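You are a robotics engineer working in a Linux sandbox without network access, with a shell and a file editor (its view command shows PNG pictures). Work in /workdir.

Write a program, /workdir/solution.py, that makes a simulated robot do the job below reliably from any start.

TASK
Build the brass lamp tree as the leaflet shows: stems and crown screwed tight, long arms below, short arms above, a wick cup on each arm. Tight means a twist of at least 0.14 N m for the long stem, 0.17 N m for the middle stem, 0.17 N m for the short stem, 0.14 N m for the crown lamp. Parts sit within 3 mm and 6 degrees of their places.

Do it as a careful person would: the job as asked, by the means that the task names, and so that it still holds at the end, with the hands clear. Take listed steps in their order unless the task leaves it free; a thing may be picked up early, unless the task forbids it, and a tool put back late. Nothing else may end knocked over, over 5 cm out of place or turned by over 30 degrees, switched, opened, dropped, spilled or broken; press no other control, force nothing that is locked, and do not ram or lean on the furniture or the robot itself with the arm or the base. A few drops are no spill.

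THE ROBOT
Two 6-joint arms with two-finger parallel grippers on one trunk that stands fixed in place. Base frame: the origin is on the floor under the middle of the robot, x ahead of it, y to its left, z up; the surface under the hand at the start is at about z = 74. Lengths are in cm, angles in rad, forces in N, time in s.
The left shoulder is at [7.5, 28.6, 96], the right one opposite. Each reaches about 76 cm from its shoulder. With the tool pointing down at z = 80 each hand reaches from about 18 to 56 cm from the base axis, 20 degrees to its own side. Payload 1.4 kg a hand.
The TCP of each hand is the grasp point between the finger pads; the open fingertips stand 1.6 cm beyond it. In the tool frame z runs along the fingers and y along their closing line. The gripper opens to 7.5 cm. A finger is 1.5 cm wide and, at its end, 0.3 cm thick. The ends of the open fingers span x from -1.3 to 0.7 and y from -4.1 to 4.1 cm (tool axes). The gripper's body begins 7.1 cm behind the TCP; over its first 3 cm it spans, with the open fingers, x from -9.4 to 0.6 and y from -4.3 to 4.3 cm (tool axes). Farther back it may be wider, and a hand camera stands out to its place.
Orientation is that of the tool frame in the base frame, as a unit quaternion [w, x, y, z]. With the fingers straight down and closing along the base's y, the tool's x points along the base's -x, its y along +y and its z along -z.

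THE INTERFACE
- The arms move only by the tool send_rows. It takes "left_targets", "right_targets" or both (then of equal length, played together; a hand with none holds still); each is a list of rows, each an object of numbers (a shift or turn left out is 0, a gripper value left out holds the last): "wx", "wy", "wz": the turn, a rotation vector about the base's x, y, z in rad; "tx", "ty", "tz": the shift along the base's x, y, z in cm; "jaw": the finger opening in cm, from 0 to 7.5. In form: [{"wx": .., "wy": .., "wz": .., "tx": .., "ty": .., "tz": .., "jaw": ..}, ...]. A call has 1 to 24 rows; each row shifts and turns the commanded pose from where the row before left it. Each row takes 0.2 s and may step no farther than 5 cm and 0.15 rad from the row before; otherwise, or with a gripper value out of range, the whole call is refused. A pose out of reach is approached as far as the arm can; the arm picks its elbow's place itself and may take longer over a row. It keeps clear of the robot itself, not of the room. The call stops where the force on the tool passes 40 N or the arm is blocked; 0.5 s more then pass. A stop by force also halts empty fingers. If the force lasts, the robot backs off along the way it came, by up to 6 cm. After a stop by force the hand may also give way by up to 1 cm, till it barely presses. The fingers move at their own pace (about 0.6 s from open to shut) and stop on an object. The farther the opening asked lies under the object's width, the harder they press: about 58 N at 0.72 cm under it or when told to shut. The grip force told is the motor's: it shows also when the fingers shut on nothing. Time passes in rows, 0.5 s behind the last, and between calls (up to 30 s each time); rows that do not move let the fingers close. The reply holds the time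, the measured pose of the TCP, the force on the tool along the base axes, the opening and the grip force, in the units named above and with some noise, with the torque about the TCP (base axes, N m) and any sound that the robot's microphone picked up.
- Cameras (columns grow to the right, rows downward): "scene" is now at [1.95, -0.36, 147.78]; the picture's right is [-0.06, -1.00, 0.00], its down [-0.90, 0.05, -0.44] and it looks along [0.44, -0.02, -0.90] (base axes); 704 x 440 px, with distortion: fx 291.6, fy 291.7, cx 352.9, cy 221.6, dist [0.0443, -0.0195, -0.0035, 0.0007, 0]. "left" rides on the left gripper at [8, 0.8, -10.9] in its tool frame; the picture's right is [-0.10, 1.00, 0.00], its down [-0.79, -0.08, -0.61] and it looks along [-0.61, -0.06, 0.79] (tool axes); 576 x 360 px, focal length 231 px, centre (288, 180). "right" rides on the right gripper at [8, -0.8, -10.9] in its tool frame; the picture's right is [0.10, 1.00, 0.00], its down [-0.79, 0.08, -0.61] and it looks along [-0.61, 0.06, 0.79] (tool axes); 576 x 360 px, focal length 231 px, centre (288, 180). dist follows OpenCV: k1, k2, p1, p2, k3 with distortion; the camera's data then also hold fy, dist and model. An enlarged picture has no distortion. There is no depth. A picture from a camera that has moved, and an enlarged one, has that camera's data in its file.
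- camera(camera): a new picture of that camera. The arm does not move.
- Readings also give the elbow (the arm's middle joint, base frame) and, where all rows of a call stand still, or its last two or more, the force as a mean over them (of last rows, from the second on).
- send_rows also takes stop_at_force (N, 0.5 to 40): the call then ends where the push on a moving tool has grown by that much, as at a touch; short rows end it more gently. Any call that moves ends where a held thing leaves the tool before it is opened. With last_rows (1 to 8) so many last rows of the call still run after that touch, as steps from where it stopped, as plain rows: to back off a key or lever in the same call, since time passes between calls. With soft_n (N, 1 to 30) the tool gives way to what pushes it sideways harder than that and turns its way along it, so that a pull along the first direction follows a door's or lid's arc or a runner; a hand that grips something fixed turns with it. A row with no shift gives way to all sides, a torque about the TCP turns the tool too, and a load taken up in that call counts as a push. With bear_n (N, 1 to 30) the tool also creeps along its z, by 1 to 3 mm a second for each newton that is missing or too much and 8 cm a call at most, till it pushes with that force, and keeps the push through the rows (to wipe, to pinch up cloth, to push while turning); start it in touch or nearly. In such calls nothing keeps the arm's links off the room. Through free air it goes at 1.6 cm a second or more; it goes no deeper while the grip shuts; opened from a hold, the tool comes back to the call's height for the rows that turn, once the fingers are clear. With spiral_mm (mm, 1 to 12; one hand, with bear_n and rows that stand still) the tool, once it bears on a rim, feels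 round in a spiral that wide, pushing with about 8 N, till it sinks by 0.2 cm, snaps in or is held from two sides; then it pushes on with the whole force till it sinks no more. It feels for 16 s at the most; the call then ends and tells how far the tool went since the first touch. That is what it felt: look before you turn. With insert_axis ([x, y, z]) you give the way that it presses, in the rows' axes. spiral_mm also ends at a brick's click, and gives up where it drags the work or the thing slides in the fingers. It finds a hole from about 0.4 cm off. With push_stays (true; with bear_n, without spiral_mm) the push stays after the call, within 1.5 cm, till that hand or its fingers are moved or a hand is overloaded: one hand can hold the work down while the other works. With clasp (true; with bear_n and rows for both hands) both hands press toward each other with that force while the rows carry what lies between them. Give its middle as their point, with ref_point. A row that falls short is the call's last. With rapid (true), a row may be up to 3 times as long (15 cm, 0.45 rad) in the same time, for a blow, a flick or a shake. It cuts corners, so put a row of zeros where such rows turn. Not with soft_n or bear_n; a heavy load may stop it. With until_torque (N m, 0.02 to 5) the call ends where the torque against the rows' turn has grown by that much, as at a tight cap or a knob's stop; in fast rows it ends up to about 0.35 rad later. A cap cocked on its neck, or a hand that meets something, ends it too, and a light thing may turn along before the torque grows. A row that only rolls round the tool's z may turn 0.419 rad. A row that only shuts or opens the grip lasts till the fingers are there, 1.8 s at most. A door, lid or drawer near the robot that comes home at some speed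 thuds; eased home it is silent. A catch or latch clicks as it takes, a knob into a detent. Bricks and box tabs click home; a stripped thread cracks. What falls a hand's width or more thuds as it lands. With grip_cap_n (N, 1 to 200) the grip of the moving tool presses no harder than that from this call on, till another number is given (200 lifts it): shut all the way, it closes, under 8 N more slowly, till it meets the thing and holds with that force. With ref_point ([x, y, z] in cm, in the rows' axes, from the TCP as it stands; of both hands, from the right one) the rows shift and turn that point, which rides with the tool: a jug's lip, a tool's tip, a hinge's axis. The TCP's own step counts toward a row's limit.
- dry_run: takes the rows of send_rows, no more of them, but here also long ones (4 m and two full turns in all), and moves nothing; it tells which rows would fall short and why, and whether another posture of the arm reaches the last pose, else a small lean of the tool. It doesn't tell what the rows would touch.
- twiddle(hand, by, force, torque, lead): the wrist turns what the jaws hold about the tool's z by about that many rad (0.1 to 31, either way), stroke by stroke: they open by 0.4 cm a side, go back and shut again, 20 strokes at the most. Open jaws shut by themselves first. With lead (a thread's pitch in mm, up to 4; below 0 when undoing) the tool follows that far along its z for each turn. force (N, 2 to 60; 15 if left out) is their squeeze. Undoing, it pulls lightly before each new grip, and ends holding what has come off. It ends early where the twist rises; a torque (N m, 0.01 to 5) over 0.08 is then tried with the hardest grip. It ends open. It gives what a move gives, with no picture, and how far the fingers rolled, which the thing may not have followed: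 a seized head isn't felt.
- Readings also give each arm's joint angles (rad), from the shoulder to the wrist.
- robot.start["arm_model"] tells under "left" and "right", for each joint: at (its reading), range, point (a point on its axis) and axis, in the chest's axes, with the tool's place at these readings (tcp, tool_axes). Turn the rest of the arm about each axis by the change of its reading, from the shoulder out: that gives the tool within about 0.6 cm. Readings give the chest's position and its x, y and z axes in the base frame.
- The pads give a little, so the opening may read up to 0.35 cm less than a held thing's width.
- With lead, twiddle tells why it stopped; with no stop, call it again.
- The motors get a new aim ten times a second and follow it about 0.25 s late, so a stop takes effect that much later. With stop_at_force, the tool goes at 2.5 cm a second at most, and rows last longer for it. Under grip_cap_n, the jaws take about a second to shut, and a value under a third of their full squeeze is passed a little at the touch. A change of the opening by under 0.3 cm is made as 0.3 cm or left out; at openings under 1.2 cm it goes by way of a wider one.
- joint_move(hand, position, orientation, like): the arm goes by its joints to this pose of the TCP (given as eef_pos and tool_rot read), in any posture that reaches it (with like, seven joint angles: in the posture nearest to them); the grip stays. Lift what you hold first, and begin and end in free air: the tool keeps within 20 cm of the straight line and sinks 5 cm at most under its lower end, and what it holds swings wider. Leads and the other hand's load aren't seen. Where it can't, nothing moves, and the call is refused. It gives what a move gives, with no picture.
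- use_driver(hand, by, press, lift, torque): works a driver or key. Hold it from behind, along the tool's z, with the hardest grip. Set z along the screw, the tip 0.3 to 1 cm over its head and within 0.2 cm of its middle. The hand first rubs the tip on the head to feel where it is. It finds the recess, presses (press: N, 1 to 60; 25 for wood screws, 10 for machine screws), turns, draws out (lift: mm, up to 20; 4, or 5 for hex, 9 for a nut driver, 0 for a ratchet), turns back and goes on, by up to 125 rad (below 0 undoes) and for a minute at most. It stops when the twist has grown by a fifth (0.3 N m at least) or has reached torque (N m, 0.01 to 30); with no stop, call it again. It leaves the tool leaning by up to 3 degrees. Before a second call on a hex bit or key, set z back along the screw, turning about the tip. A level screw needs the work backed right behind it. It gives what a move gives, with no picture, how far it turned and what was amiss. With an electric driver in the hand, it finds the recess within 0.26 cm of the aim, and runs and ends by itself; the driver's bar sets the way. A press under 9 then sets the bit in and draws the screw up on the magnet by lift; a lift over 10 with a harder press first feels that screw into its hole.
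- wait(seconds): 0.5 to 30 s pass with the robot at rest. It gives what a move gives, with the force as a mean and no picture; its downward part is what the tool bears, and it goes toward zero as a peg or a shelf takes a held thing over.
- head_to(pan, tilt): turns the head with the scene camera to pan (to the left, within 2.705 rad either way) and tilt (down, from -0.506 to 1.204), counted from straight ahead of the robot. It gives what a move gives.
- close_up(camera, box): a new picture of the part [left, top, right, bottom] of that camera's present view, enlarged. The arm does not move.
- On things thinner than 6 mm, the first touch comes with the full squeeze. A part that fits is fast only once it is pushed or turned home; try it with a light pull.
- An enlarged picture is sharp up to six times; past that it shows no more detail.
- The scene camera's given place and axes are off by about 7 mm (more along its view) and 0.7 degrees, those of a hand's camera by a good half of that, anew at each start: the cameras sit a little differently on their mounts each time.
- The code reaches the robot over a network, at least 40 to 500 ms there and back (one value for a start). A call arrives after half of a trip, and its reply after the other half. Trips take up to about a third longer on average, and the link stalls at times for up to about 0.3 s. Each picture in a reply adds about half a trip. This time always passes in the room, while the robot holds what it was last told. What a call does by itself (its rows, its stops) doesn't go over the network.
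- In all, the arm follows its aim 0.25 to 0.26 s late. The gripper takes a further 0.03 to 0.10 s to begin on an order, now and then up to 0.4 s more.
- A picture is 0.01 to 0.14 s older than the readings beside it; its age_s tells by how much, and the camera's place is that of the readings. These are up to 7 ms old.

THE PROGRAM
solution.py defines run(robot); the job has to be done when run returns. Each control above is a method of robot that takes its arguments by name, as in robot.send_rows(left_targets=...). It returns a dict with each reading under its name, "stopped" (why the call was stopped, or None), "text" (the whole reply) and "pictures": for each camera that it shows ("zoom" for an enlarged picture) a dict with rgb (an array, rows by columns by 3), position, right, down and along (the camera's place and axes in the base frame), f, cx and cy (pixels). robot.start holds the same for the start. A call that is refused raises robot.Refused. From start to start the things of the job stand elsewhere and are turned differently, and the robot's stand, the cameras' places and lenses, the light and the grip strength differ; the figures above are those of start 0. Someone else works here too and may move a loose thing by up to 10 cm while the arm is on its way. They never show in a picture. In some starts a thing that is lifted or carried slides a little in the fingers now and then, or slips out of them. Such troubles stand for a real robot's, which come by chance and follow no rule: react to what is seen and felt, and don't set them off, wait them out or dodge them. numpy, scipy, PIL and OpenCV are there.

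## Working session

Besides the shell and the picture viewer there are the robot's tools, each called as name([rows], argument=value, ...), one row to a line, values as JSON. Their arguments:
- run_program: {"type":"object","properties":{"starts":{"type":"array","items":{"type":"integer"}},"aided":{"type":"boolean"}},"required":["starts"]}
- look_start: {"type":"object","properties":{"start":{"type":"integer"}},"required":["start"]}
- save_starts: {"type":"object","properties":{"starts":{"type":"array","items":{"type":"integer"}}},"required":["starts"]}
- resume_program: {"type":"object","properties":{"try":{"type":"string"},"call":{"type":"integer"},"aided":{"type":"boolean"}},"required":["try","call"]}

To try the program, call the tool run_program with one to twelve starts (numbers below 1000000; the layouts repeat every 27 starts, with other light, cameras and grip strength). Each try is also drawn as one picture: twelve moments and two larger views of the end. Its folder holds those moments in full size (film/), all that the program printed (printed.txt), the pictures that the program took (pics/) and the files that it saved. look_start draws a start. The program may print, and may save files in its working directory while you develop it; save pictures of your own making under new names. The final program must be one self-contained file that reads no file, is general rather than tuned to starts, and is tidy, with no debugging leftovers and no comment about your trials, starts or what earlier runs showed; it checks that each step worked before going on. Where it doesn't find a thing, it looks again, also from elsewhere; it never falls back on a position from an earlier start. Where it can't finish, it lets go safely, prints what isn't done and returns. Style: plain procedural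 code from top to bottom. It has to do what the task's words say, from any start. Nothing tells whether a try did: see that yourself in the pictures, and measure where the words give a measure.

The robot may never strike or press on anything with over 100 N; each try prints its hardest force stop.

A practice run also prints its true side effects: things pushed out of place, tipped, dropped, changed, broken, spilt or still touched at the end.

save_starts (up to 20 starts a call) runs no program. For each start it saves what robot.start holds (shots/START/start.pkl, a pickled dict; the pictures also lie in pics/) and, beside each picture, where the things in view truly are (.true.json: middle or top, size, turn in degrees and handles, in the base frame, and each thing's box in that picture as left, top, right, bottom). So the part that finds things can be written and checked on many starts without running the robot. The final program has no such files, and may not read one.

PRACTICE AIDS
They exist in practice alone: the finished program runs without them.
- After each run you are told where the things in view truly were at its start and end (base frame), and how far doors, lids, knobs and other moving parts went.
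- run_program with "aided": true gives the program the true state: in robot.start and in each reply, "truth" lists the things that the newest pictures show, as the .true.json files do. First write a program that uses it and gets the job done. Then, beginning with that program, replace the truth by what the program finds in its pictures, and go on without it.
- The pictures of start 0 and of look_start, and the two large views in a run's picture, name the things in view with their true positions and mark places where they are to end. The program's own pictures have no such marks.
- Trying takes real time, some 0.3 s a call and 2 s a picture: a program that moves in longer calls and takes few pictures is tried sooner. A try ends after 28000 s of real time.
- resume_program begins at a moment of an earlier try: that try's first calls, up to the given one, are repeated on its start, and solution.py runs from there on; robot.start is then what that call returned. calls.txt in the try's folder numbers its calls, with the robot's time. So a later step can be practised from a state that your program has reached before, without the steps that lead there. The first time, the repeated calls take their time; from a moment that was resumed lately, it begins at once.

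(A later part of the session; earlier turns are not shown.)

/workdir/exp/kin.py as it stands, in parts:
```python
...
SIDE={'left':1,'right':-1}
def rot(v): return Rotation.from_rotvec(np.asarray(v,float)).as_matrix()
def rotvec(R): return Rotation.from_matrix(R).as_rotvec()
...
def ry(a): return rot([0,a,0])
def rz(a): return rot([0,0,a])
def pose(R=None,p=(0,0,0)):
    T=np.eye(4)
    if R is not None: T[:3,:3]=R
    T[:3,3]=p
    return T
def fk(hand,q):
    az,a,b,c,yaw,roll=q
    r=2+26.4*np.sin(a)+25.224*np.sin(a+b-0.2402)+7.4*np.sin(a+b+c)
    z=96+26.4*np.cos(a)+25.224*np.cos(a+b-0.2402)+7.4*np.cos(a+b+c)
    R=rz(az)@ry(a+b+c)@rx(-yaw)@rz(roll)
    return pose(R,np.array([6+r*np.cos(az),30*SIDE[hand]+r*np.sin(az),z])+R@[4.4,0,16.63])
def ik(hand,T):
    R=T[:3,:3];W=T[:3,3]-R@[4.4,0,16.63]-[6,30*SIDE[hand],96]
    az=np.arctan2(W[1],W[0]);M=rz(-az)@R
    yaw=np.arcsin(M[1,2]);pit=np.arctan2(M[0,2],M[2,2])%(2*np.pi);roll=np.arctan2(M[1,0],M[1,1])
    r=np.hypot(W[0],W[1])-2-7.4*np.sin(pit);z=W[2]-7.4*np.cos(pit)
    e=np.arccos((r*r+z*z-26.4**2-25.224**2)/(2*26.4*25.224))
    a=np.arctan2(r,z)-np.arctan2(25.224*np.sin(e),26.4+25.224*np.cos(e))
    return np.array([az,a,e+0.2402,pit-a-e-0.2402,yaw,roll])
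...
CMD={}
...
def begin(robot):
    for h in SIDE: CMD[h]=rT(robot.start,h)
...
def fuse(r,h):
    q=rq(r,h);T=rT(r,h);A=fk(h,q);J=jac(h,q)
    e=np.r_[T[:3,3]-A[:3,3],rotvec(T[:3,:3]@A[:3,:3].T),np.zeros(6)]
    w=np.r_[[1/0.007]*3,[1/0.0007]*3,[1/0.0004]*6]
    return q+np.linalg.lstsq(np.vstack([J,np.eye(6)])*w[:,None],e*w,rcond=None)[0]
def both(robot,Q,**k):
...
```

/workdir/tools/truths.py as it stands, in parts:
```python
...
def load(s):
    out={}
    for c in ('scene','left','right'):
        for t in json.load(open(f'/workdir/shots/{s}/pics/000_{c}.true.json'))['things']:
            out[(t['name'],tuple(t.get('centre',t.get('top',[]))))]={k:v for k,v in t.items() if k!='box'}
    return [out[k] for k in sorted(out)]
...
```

```bash
cd /workdir; cat > tools/plot.py <<'E'
import numpy as np,cv2
COL=[(0,0,220),(0,150,0),(220,0,0),(0,150,200),(160,0,160),(120,120,0),(0,0,0)]
def plot(series,title='',size=(450,300),lines=True):
    W,H=size;im=np.full((H,W,3),255,np.uint8)
    X=np.concatenate([s[0] for s in series]);Y=np.concatenate([s[1] for s in series])
    x0,x1,y0,y1=X.min(),X.max()+1e-9,Y.min(),Y.max()+1e-9
    f=lambda x,y:(int(40+(x-x0)/(x1-x0)*(W-50)),int(H-20-(y-y0)/(y1-y0)*(H-40)))
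    def ticks(a,b):
        s=10**np.floor(np.log10((b-a)/2));s*=[m for m in (0.5,1,2,5,10) if (b-a)/(s*m)<=10][0]
        return np.arange(np.ceil(a/s),np.floor(b/s)+1)*s
    for x in ticks(x0,x1): cv2.line(im,f(x,y0),f(x,y1),(220,220,220));cv2.putText(im,'%g'%round(x,6),(f(x,y0)[0]-8,H-6),0,0.35,(0,0,0))
    for y in ticks(y0,y1): cv2.line(im,f(x0,y),f(x1,y),(220,220,220));cv2.putText(im,'%g'%round(y,6),(2,f(x0,y)[1]+4),0,0.35,(0,0,0))
    for k,(x,y) in enumerate(series):
        p=[f(a,b) for a,b in zip(x,y)]
        for q in p: cv2.circle(im,q,2,COL[k%7],-1)
        if lines: cv2.polylines(im,[np.array(p)],False,COL[k%7])
    cv2.putText(im,title,(45,13),0,0.45,(0,0,0))
    return im
def grid(ims,n,path=None):
    H=max(i.shape[0] for i in ims);W=max(i.shape[1] for i in ims)
    ims=[cv2.copyMakeBorder(i,0,H-i.shape[0],0,W-i.shape[1],0) for i in ims]
    ims=ims+[np.zeros_like(ims[0])]*(-len(ims)%n)
    g=np.vstack([np.hstack(ims[i:i+n]) for i in range(0,len(ims),n)])
    if path: cv2.imwrite(path,g)
    return g
E
python3 -c "
import sys,pickle;sys.path.insert(0,'tools')
from plot import *
ims=[]
for j in range(6):
    S=[]
    for s in (6,2):
        L=[l for l in pickle.load(open(f'runs/005_start{s}/log.pkl','rb')) if l[0]==j]
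        for h in ('left','right'):
            c=np.array([l[2][h][0] for l in L]);m=np.array([l[2][h][1] for l in L])
            S.append(((c[:,j]-m[0,j])*1e3,(m[:,j]-m[0,j])*1e3))
            print(j,s,h,(np.ptp(m,axis=0)*1e3).round(1))
    ims.append(plot(S,'J%d'%j))
grid(ims,3,'pics/m.png')"
```

```text
0 6 left [25.8  1.1  0.7  1.1  2.4  2.3]
0 6 right [26.5  1.2  2.2  1.4  2.   1.5]
0 2 left [25.8  0.8  0.8  0.8  0.9  1.9]
0 2 right [24.   0.8  1.2  2.6  2.1  1.7]
1 6 left [ 2.9 28.9  2.3  2.2  2.5  1. ]
1 6 right [ 1.7 32.9 10.4  3.7  2.5  1.5]
1 2 left [ 2.3 30.5  2.2  2.3  1.4  0.6]
1 2 right [ 1.4 32.2  1.2  3.7  2.2  2.2]
2 6 left [ 3.8  1.3 41.9  3.1  2.6  2.2]
2 6 right [ 2.1  1.4 37.5  3.8  2.   1.5]
2 2 left [ 4.9  1.5 40.9  1.3  1.   0.8]
2 2 right [ 2.4  1.1 45.   3.8  2.3  2.2]
3 6 left [ 2.   0.9  1.1 22.8  2.   1.7]
3 6 right [ 1.8  1.3  2.  24.   1.9  1.5]
3 2 left [ 2.6  1.4  1.5 26.1  1.7  0.8]
3 2 right [ 2.3  1.1  1.  24.8  2.2  2.5]
4 6 left [ 2.8  1.   0.4  0.8 21.9  2. ]
4 6 right [ 4.8  0.6  5.6  2.1 21.1  1.4]
4 2 left [ 4.6  1.4  0.9  0.9 18.2  0.7]
4 2 right [ 4.   0.9  0.8  2.5 23.5  2. ]
5 6 left [ 2.2  0.4  0.5  0.4  0.7 24.3]
5 6 right [ 2.2  0.7  2.2  2.2  1.5 22.6]
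5 2 left [ 2.   0.9  0.7  0.8  0.8 18.1]
5 2 right [ 1.8  0.4  0.6  1.8  0.7 22.6]
```

View /workdir/pics/m.png

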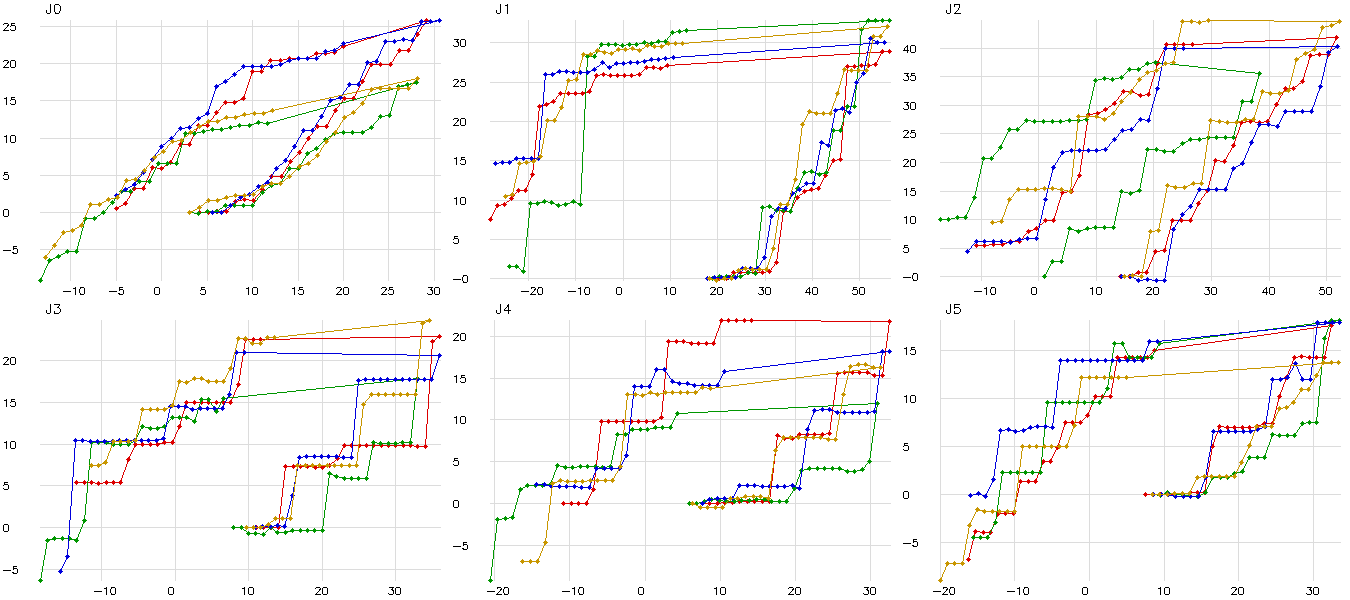

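```bash
cd /workdir; cat >> exp/kin.py <<'E'
def jboth(robot,Q1):
    Q0={h:ik(h,CMD[h]) for h in Q1};n=1
    def ok(h):
        Ts=[fk(h,Q0[h]+(Q1[h]-Q0[h])*i/n) for i in range(n+1)]
        return all(np.linalg.norm(b[:3,3]-a[:3,3])<4.5 and np.linalg.norm(rotvec(b[:3,:3]@a[:3,:3].T))<0.14 for a,b in zip(Ts,Ts[1:]))
    while not all(ok(h) for h in Q1): n+=1
    for k in range(0,n,24):
        r=both(robot,{h:[Q0[h]+(Q1[h]-Q0[h])*i/n for i in range(k+1,min(k+24,n)+1)] for h in Q1})
        if r['stopped']: print(r['stopped'])
    return r
LOG=[]
def shot(robot,tag,cam,box=None):
    r=robot.camera(camera=cam) if box is None else robot.close_up(camera=cam,box=[float(b) for b in box])
    p=dict(r['pictures'][cam if box is None else 'zoom'])
    p.update(tag=tag,cam=cam,box=box,read={k:v for k,v in r.items() if k not in('pictures','text')},cmd={h:CMD[h].copy() for h in CMD})
    LOG.append(p);return p
def dump():
    for p in LOG: p['rgb']=cv2.imencode('.png',p['rgb'])[1]
    pickle.dump(LOG,open('log.pkl','wb'))
E
cat > exp/e3.py <<'E'
def run(robot):
    begin(robot)
    t0=time.time()
    P={h:np.array([SIDE[h]*1.5,0.0,1.55,1.3,0,0]) for h in SIDE}
    jboth(robot,P)
    for pan in (1.6,-1.6):
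        robot.head_to(pan=pan,tilt=0.6);shot(robot,'truth','scene')
    robot.head_to(pan=0,tilt=1.0)
    p=shot(robot,'wide','scene')
    pts=np.array([[x,y,74] for x in (18,83) for y in (-64,54)])-p['position']
    u=p['f']*(pts@p['right'])/(pts@p['along'])+p['cx'];v=p['f']*(pts@p['down'])/(pts@p['along'])+p['cy']
    w,h=144,90
    for y in np.linspace(v.min(),v.max()-h,3):
        for x in np.linspace(u.min(),u.max()-w,4): shot(robot,'tile','scene',[x,y,x+w,y+h])
    for h in SIDE:
        shot(robot,'park',h);shot(robot,'fingers',h,[178,110,398,248])
    rng=np.random.default_rng(int(abs(robot.start['left_eef_pos'][0])*100))
    for k in range(5):
        Q={}
        for h in SIDE:
            while True:
                T=pose(rot([rng.uniform(-.4,.4),-rng.uniform(-.2,.6),0])@rz(rng.uniform(-1.8,1.8))@ry(np.pi),[rng.uniform(33,55),SIDE[h]*rng.uniform(18,35),rng.uniform(86,92)])
                with np.errstate(all='ignore'): q=ik(h,T)
                if np.isfinite(q).all() and abs(q[3])<1.45 and abs(q[5])<1.95 and (T@[-4.4,0,-20,1])[1]*SIDE[h]>13: break
            Q[h]=q
        jboth(robot,Q);r=robot.wait(seconds=0.5)
        for h in SIDE: shot(robot,'hand',h)['q']=fuse(r,h)
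    print(LOG[-1]['read'].keys(),time.time()-t0)
    dump()
E
cat exp/kin.py exp/e3.py > solution.py; df -h /workdir | tail -1
```

```text
/dev/vda        252G  1.5G   80G   2% /
```

run_program(starts=[0,5], aided=true)

```text
start 0: the program ran to its end; ended at 57 s after 43 calls; force stops 0; side effects: none; picture: runs/006_start0/film.png
truly, at the start (base frame, cm): lamp foot middle [54.7, 0.5, 76.4], turned -87.0 degrees; four-slot hub middle [66.3, 27.1, 74.9], turned -12.0 degrees; long lamp arm middle [65.4, 5.7, 75.4], turned 54.0 degrees; wick cup middle [51.0, -10.9, 75.4], turned -21.0 degrees; long lamp arm middle [34.3, 1.9, 75.4], turned 154.0 degrees; wick cup middle [46.4, -44.8, 75.4], turned 95.0 degrees; long lamp arm middle [49.8, -21.6, 75.7], turned -178.0 degrees; wick cup middle [28.6, -5.0, 75.4], turned 0.0 degrees; long lamp arm middle [55.9, -16.0, 75.0], turned 85.0 degrees; wick cup middle [35.8, -36.2, 75.4], turned -179.0 degrees; three-slot hub middle [57.4, 11.0, 74.9], turned -90.0 degrees; short lamp arm middle [31.3, -25.8, 75.2], turned 101.0 degrees; wick cup middle [41.8, -36.8, 75.4], turned 92.0 degrees; short lamp arm middle [66.9, -10.9, 75.2], turned -57.0 degrees; wick cup middle [42.2, -30.5, 75.4], turned 32.0 degrees; short lamp arm middle [53.9, -44.4, 75.0], turned -144.0 degrees
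truly, at the end (base frame, cm): lamp foot middle [54.7, 0.5, 76.4], turned -87.0 degrees; four-slot hub middle [66.3, 27.1, 74.9], turned -12.0 degrees; long lamp arm middle [65.4, 5.7, 75.4], turned 54.0 degrees; wick cup middle [51.0, -10.9, 75.4], turned -21.0 degrees; long lamp arm middle [34.3, 1.9, 75.4], turned 154.0 degrees; wick cup middle [46.4, -44.8, 75.4], turned 95.0 degrees; long lamp arm middle [49.8, -21.6, 75.7], turned -178.0 degrees; wick cup middle [28.6, -5.0, 75.4], turned 0.0 degrees; long lamp arm middle [55.9, -16.0, 75.0], turned 85.0 degrees; wick cup middle [35.8, -36.2, 75.4], turned -179.0 degrees; three-slot hub middle [57.4, 11.0, 74.9], turned -90.0 degrees; short lamp arm middle [31.3, -25.8, 75.2], turned 101.0 degrees; wick cup middle [41.8, -36.8, 75.4], turned 92.0 degrees; short lamp arm middle [66.9, -10.9, 75.2], turned -57.0 degrees; short lamp arm middle [53.9, -44.4, 75.0], turned -144.0 degrees; wick cup middle [37.8, -11.0, 75.4], turned 125.0 degrees
dict_keys(['stopped', 'taken', 'truth']) 52.05829572677612

start 5: the program ran to its end; ended at 52 s after 43 calls; force stops 0; side effects: none; picture: runs/006_start5/film.png
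truly, at the start (base frame, cm): lamp foot middle [47.7, -0.8, 76.4], turned -84.0 degrees; four-slot hub middle [35.6, 12.7, 74.9], turned -29.0 degrees; long lamp arm middle [41.9, -23.7, 75.4], turned -157.0 degrees; wick cup middle [29.8, -24.7, 75.4], turned 164.0 degrees; long lamp arm middle [50.0, -23.7, 76.2], turned 116.0 degrees; wick cup middle [34.6, -10.1, 75.4], turned -26.0 degrees; long lamp arm middle [45.9, -14.8, 75.4], turned 90.0 degrees; wick cup middle [53.7, -50.0, 75.4], turned 50.0 degrees; long lamp arm middle [56.6, -44.5, 74.5], turned -20.0 degrees; wick cup middle [36.8, -33.7, 75.4], turned -99.0 degrees; three-slot hub middle [67.9, 36.6, 74.9], turned -148.0 degrees; short lamp arm middle [62.7, -13.4, 75.2], turned 111.0 degrees; wick cup middle [28.5, -36.5, 75.4], turned -23.0 degrees; short lamp arm middle [35.5, -47.2, 75.2], turned 21.0 degrees; wick cup middle [62.1, -24.7, 75.4], turned -150.0 degrees; short lamp arm middle [44.8, -40.6, 75.2], turned 91.0 degrees
truly, at the end (base frame, cm): lamp foot middle [47.7, -0.8, 76.4], turned -84.0 degrees; four-slot hub middle [35.6, 12.7, 74.9], turned -29.0 degrees; long lamp arm middle [41.9, -23.7, 75.4], turned -157.0 degrees; wick cup middle [29.8, -24.7, 75.4], turned 164.0 degrees; long lamp arm middle [50.0, -23.7, 76.2], turned 116.0 degrees; wick cup middle [34.6, -10.1, 75.4], turned -26.0 degrees; long lamp arm middle [45.9, -14.8, 75.4], turned 90.0 degrees; wick cup middle [53.7, -50.0, 75.4], turned 50.0 degrees; long lamp arm middle [56.6, -44.5, 74.5], turned -20.0 degrees; wick cup middle [36.8, -33.7, 75.4], turned -99.0 degrees; three-slot hub middle [67.9, 36.6, 74.9], turned -148.0 degrees; short lamp arm middle [62.7, -13.4, 75.2], turned 111.0 degrees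; wick cup middle [28.5, -36.5, 75.4], turned -23.0 degrees; short lamp arm middle [35.5, -47.2, 75.2], turned 21.0 degrees; wick cup middle [62.1, -24.7, 75.4], turned -150.0 degrees; short lamp arm middle [44.8, -40.6, 75.2], turned 91.0 degrees
dict_keys(['stopped', 'taken', 'truth']) 48.204970598220825
```

```bash
cd /workdir; cat > tools/data.py <<'E'
import pickle,glob,cv2,numpy as np
def load(d):
    L=pickle.load(open(d+'/log.pkl','rb'))
    for p in L: p['rgb']=cv2.imdecode(p['rgb'],1)
    return L
def truth(L):
    o={}
    for p in L:
        for t in p['read'].get('truth') or []: o[(t['name'],tuple(np.round(t.get('centre',t.get('top')),0)))]=t
    return [o[k] for k in sorted(o)]
def ortho(tiles,res=0.08,z=75,x0=85,x1=16,y0=56,y1=-66):
    X,Y=np.meshgrid(np.arange(x0,x1,-res),np.arange(y0,y1,-res),indexing='ij');out=np.zeros(X.shape+(3,),np.uint8)
    for p in tiles:
        P=np.dstack([X,Y,X*0+z])-p['position'];d=P@p['along']
        u=(p['f']*(P@p['right'])/d+p['cx']).astype('f4');v=(p['f']*(P@p['down'])/d+p['cy']).astype('f4')
        H,W=p['rgb'].shape[:2];m=(u>0)&(u<W-1)&(v>0)&(v<H-1)
        out[m]=cv2.remap(p['rgb'],u,v,1)[m]
    return out
E
python3 -c "
import sys;sys.path.insert(0,'tools')
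from data import *
from plot import grid
L=load('runs/006_start0')
seen=set()
for t in truth(L)+truth(load('runs/006_start5')):
    if t['name'] not in seen: print(t);seen.add(t['name'])
print(L[0]['read']['taken'])
for p in L:
    if p['tag'] in('tile','fingers'): print(np.round(p['box']),p['rgb'].shape,p['f'],p['cx'],p['cy'],p['position'],p['along'])
o=ortho([p for p in L if p['tag']=='tile'])
cv2.imwrite('pics/m.png',o[...,::-1])
grid([p['rgb'][...,::-1] for p in L if p['tag'] in('park','fingers','hand')][:9],3,'pics/m2.png')
"
```

```text
{'name': 'four-slot hub', 'centre': [66.3, 27.1, 74.9], 'size': [5.2, 5.2, 1.8], 'yaw': -12.0, 'tilt': 0, 'foot_top_z': [74.0, 75.8]}
{'name': 'lamp foot', 'centre': [54.7, 0.5, 76.4], 'size': [12.0, 12.0, 4.8], 'yaw': -87.0, 'tilt': 0, 'foot_top_z': [74.0, 78.8]}
{'name': 'long lamp arm', 'centre': [34.3, 1.9, 75.4], 'size': [8.6, 1.5, 3.6], 'yaw': 154.0, 'tilt': 6, 'foot_top_z': [73.2, 77.6]}
{'name': 'short lamp arm', 'centre': [31.3, -25.8, 75.2], 'size': [5.8, 1.5, 3.6], 'yaw': 101.0, 'tilt': 15, 'foot_top_z': [72.7, 77.6]}
{'name': 'three-slot hub', 'centre': [57.4, 11.0, 74.9], 'size': [4.8, 4.8, 1.8], 'yaw': -90.0, 'tilt': 0, 'foot_top_z': [74.0, 75.8]}
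{'name': 'wick cup', 'centre': [28.6, -5.0, 75.4], 'size': [4.0, 4.0, 2.9], 'yaw': 0.0, 'tilt': 0, 'foot_top_z': [74.0, 76.9]}

[131. 147. 275. 237.] (442, 704, 3) 1435.9 1081.3 362.6 [ 2.820e+00 -1.000e-02  1.486e+02] [ 5.416e-01 -7.000e-04 -8.406e-01]
[244. 147. 388. 237.] (442, 704, 3) 1430.6 530.4 363.0 [ 2.820e+00 -1.000e-02  1.486e+02] [ 5.416e-01 -7.000e-04 -8.406e-01]
[358. 147. 502. 237.] (442, 704, 3) 1435.9 -23.9 363.8 [ 2.820e+00 -1.000e-02  1.486e+02] [ 5.416e-01 -7.000e-04 -8.406e-01]
[472. 147. 616. 237.] (442, 704, 3) 1441.1 -572.5 361.9 [ 2.820e+00 -1.000e-02  1.486e+02] [ 5.416e-01 -7.000e-04 -8.406e-01]
[131. 196. 275. 286.] (442, 704, 3) 1435.9 1082.1 123.0 [ 2.820e+00 -1.000e-02  1.486e+02] [ 5.416e-01 -7.000e-04 -8.406e-01]
[244. 196. 388. 286.] (442, 704, 3) 1430.6 530.4 123.6 [ 2.820e+00 -1.000e-02  1.486e+02] [ 5.416e-01 -7.000e-04 -8.406e-01]
[358. 196. 502. 286.] (442, 704, 3) 1430.8 -22.6 123.4 [ 2.820e+00 -1.000e-02  1.486e+02] [ 5.416e-01 -7.000e-04 -8.406e-01]
[472. 196. 616. 286.] (442, 704, 3) 1441.1 -573.7 122.7 [ 2.820e+00 -1.000e-02  1.486e+02] [ 5.416e-01 -7.000e-04 -8.406e-01]
[131. 246. 275. 336.] (442, 704, 3) 1437.3 1082.3 -117.8 [ 2.820e+00 -1.000e-02  1.486e+02] [ 5.416e-01 -7.000e-04 -8.406e-01]
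[244. 246. 388. 336.] (442, 704, 3) 1430.6 530.4 -116.4 [ 2.820e+00 -1.000e-02  1.486e+02] [ 5.416e-01 -7.000e-04 -8.406e-01]
[358. 246. 502. 336.] (442, 704, 3) 1434.6 -23.4 -117.5 [ 2.820e+00 -1.000e-02  1.486e+02] [ 5.416e-01 -7.000e-04 -8.406e-01]
[472. 246. 616. 336.] (442, 704, 3) 1443.8 -574.7 -118.3 [ 2.820e+00 -1.000e-02  1.486e+02] [ 5.416e-01 -7.000e-04 -8.406e-01]
[178 110 398 248] (360, 576, 3) 603.5 288.0 182.6 [  6.73  48.25 112.75] [ 0.0981  0.7924 -0.6021]
[178 110 398 248] (360, 576, 3) 603.5 288.0 182.6 [  6.66 -48.71 112.78] [ 0.1046 -0.7957 -0.5966]
```

View /workdir/pics/m.png

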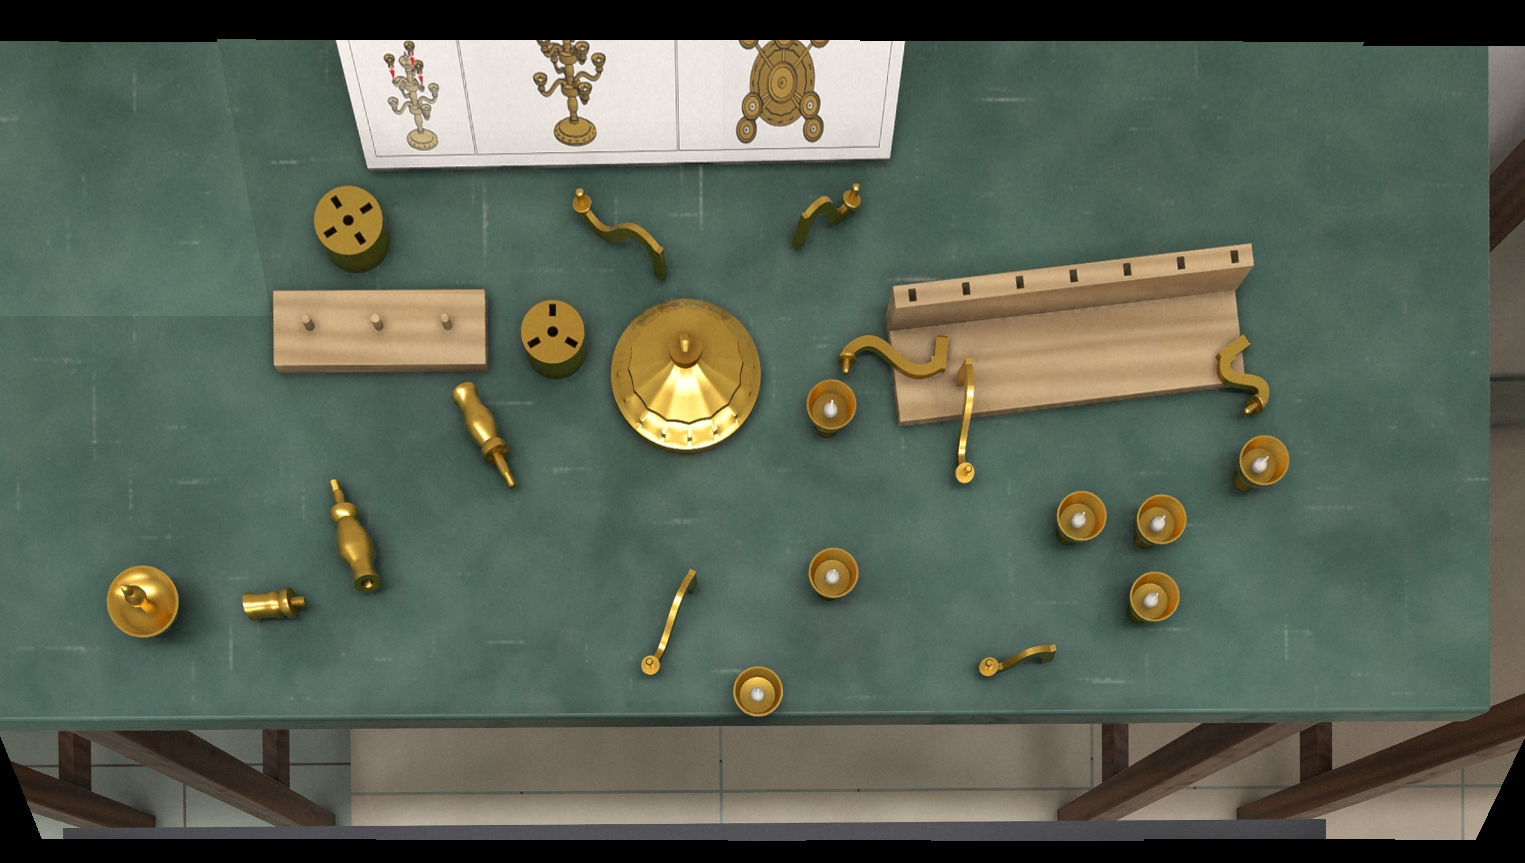

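View /workdir/pics/m2.png

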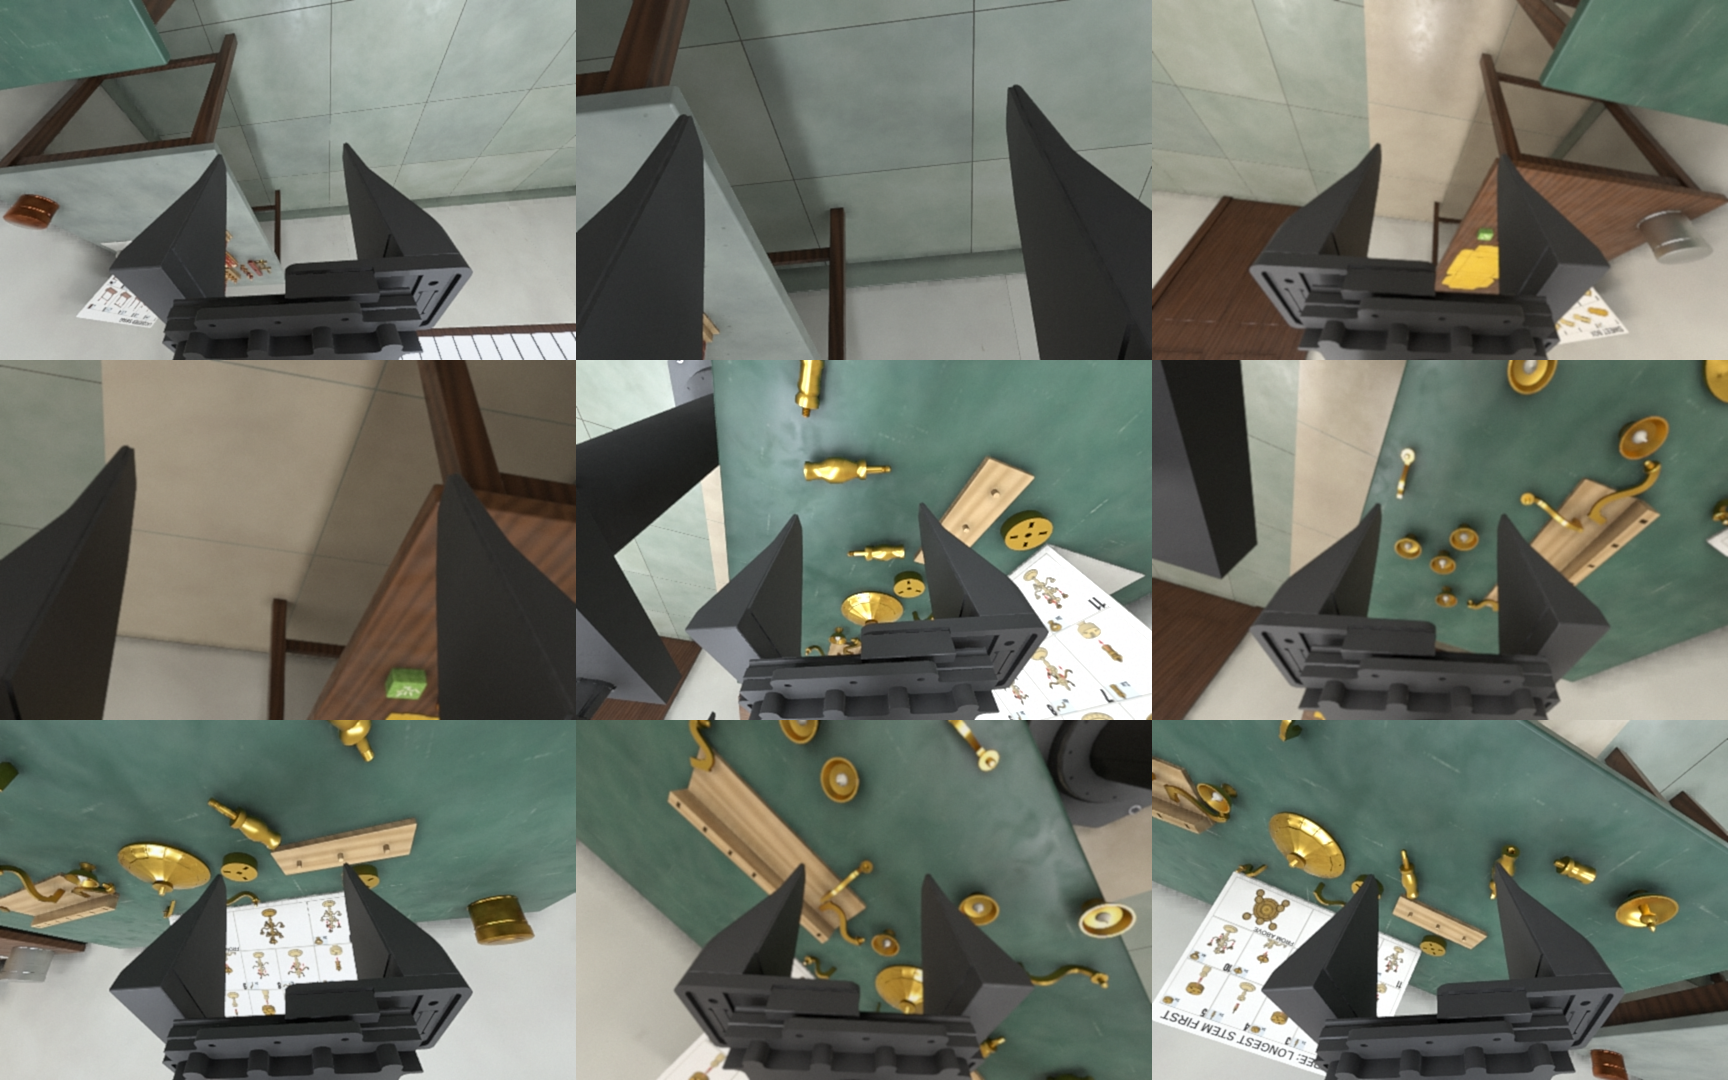

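```bash
cd /workdir; python3 - <<'E'
s=open('exp/e3.py').read()
a=s.index("    for pan in (1.6");b=s.index("    robot.head_to(pan=0")
s=s[:a]+s[b:]
s=s.replace("    rng=np","    for pan in (1.7,1.4,-1.7):\n        robot.head_to(pan=pan,tilt=0.6);shot(robot,'truth','scene')\n    rng=np")
s=s.replace("    print(LOG[-1]['read'].keys(),time.time()-t0)\n","    jboth(robot,{h:np.array([SIDE[h]*2.0,0.0,1.55,1.0,0,0]) for h in SIDE});robot.head_to(pan=0,tilt=-0.5)\n")
open('exp/e3.py','w').write(s)
E
cat exp/kin.py exp/e3.py > solution.py
```

```text
(no output)
```

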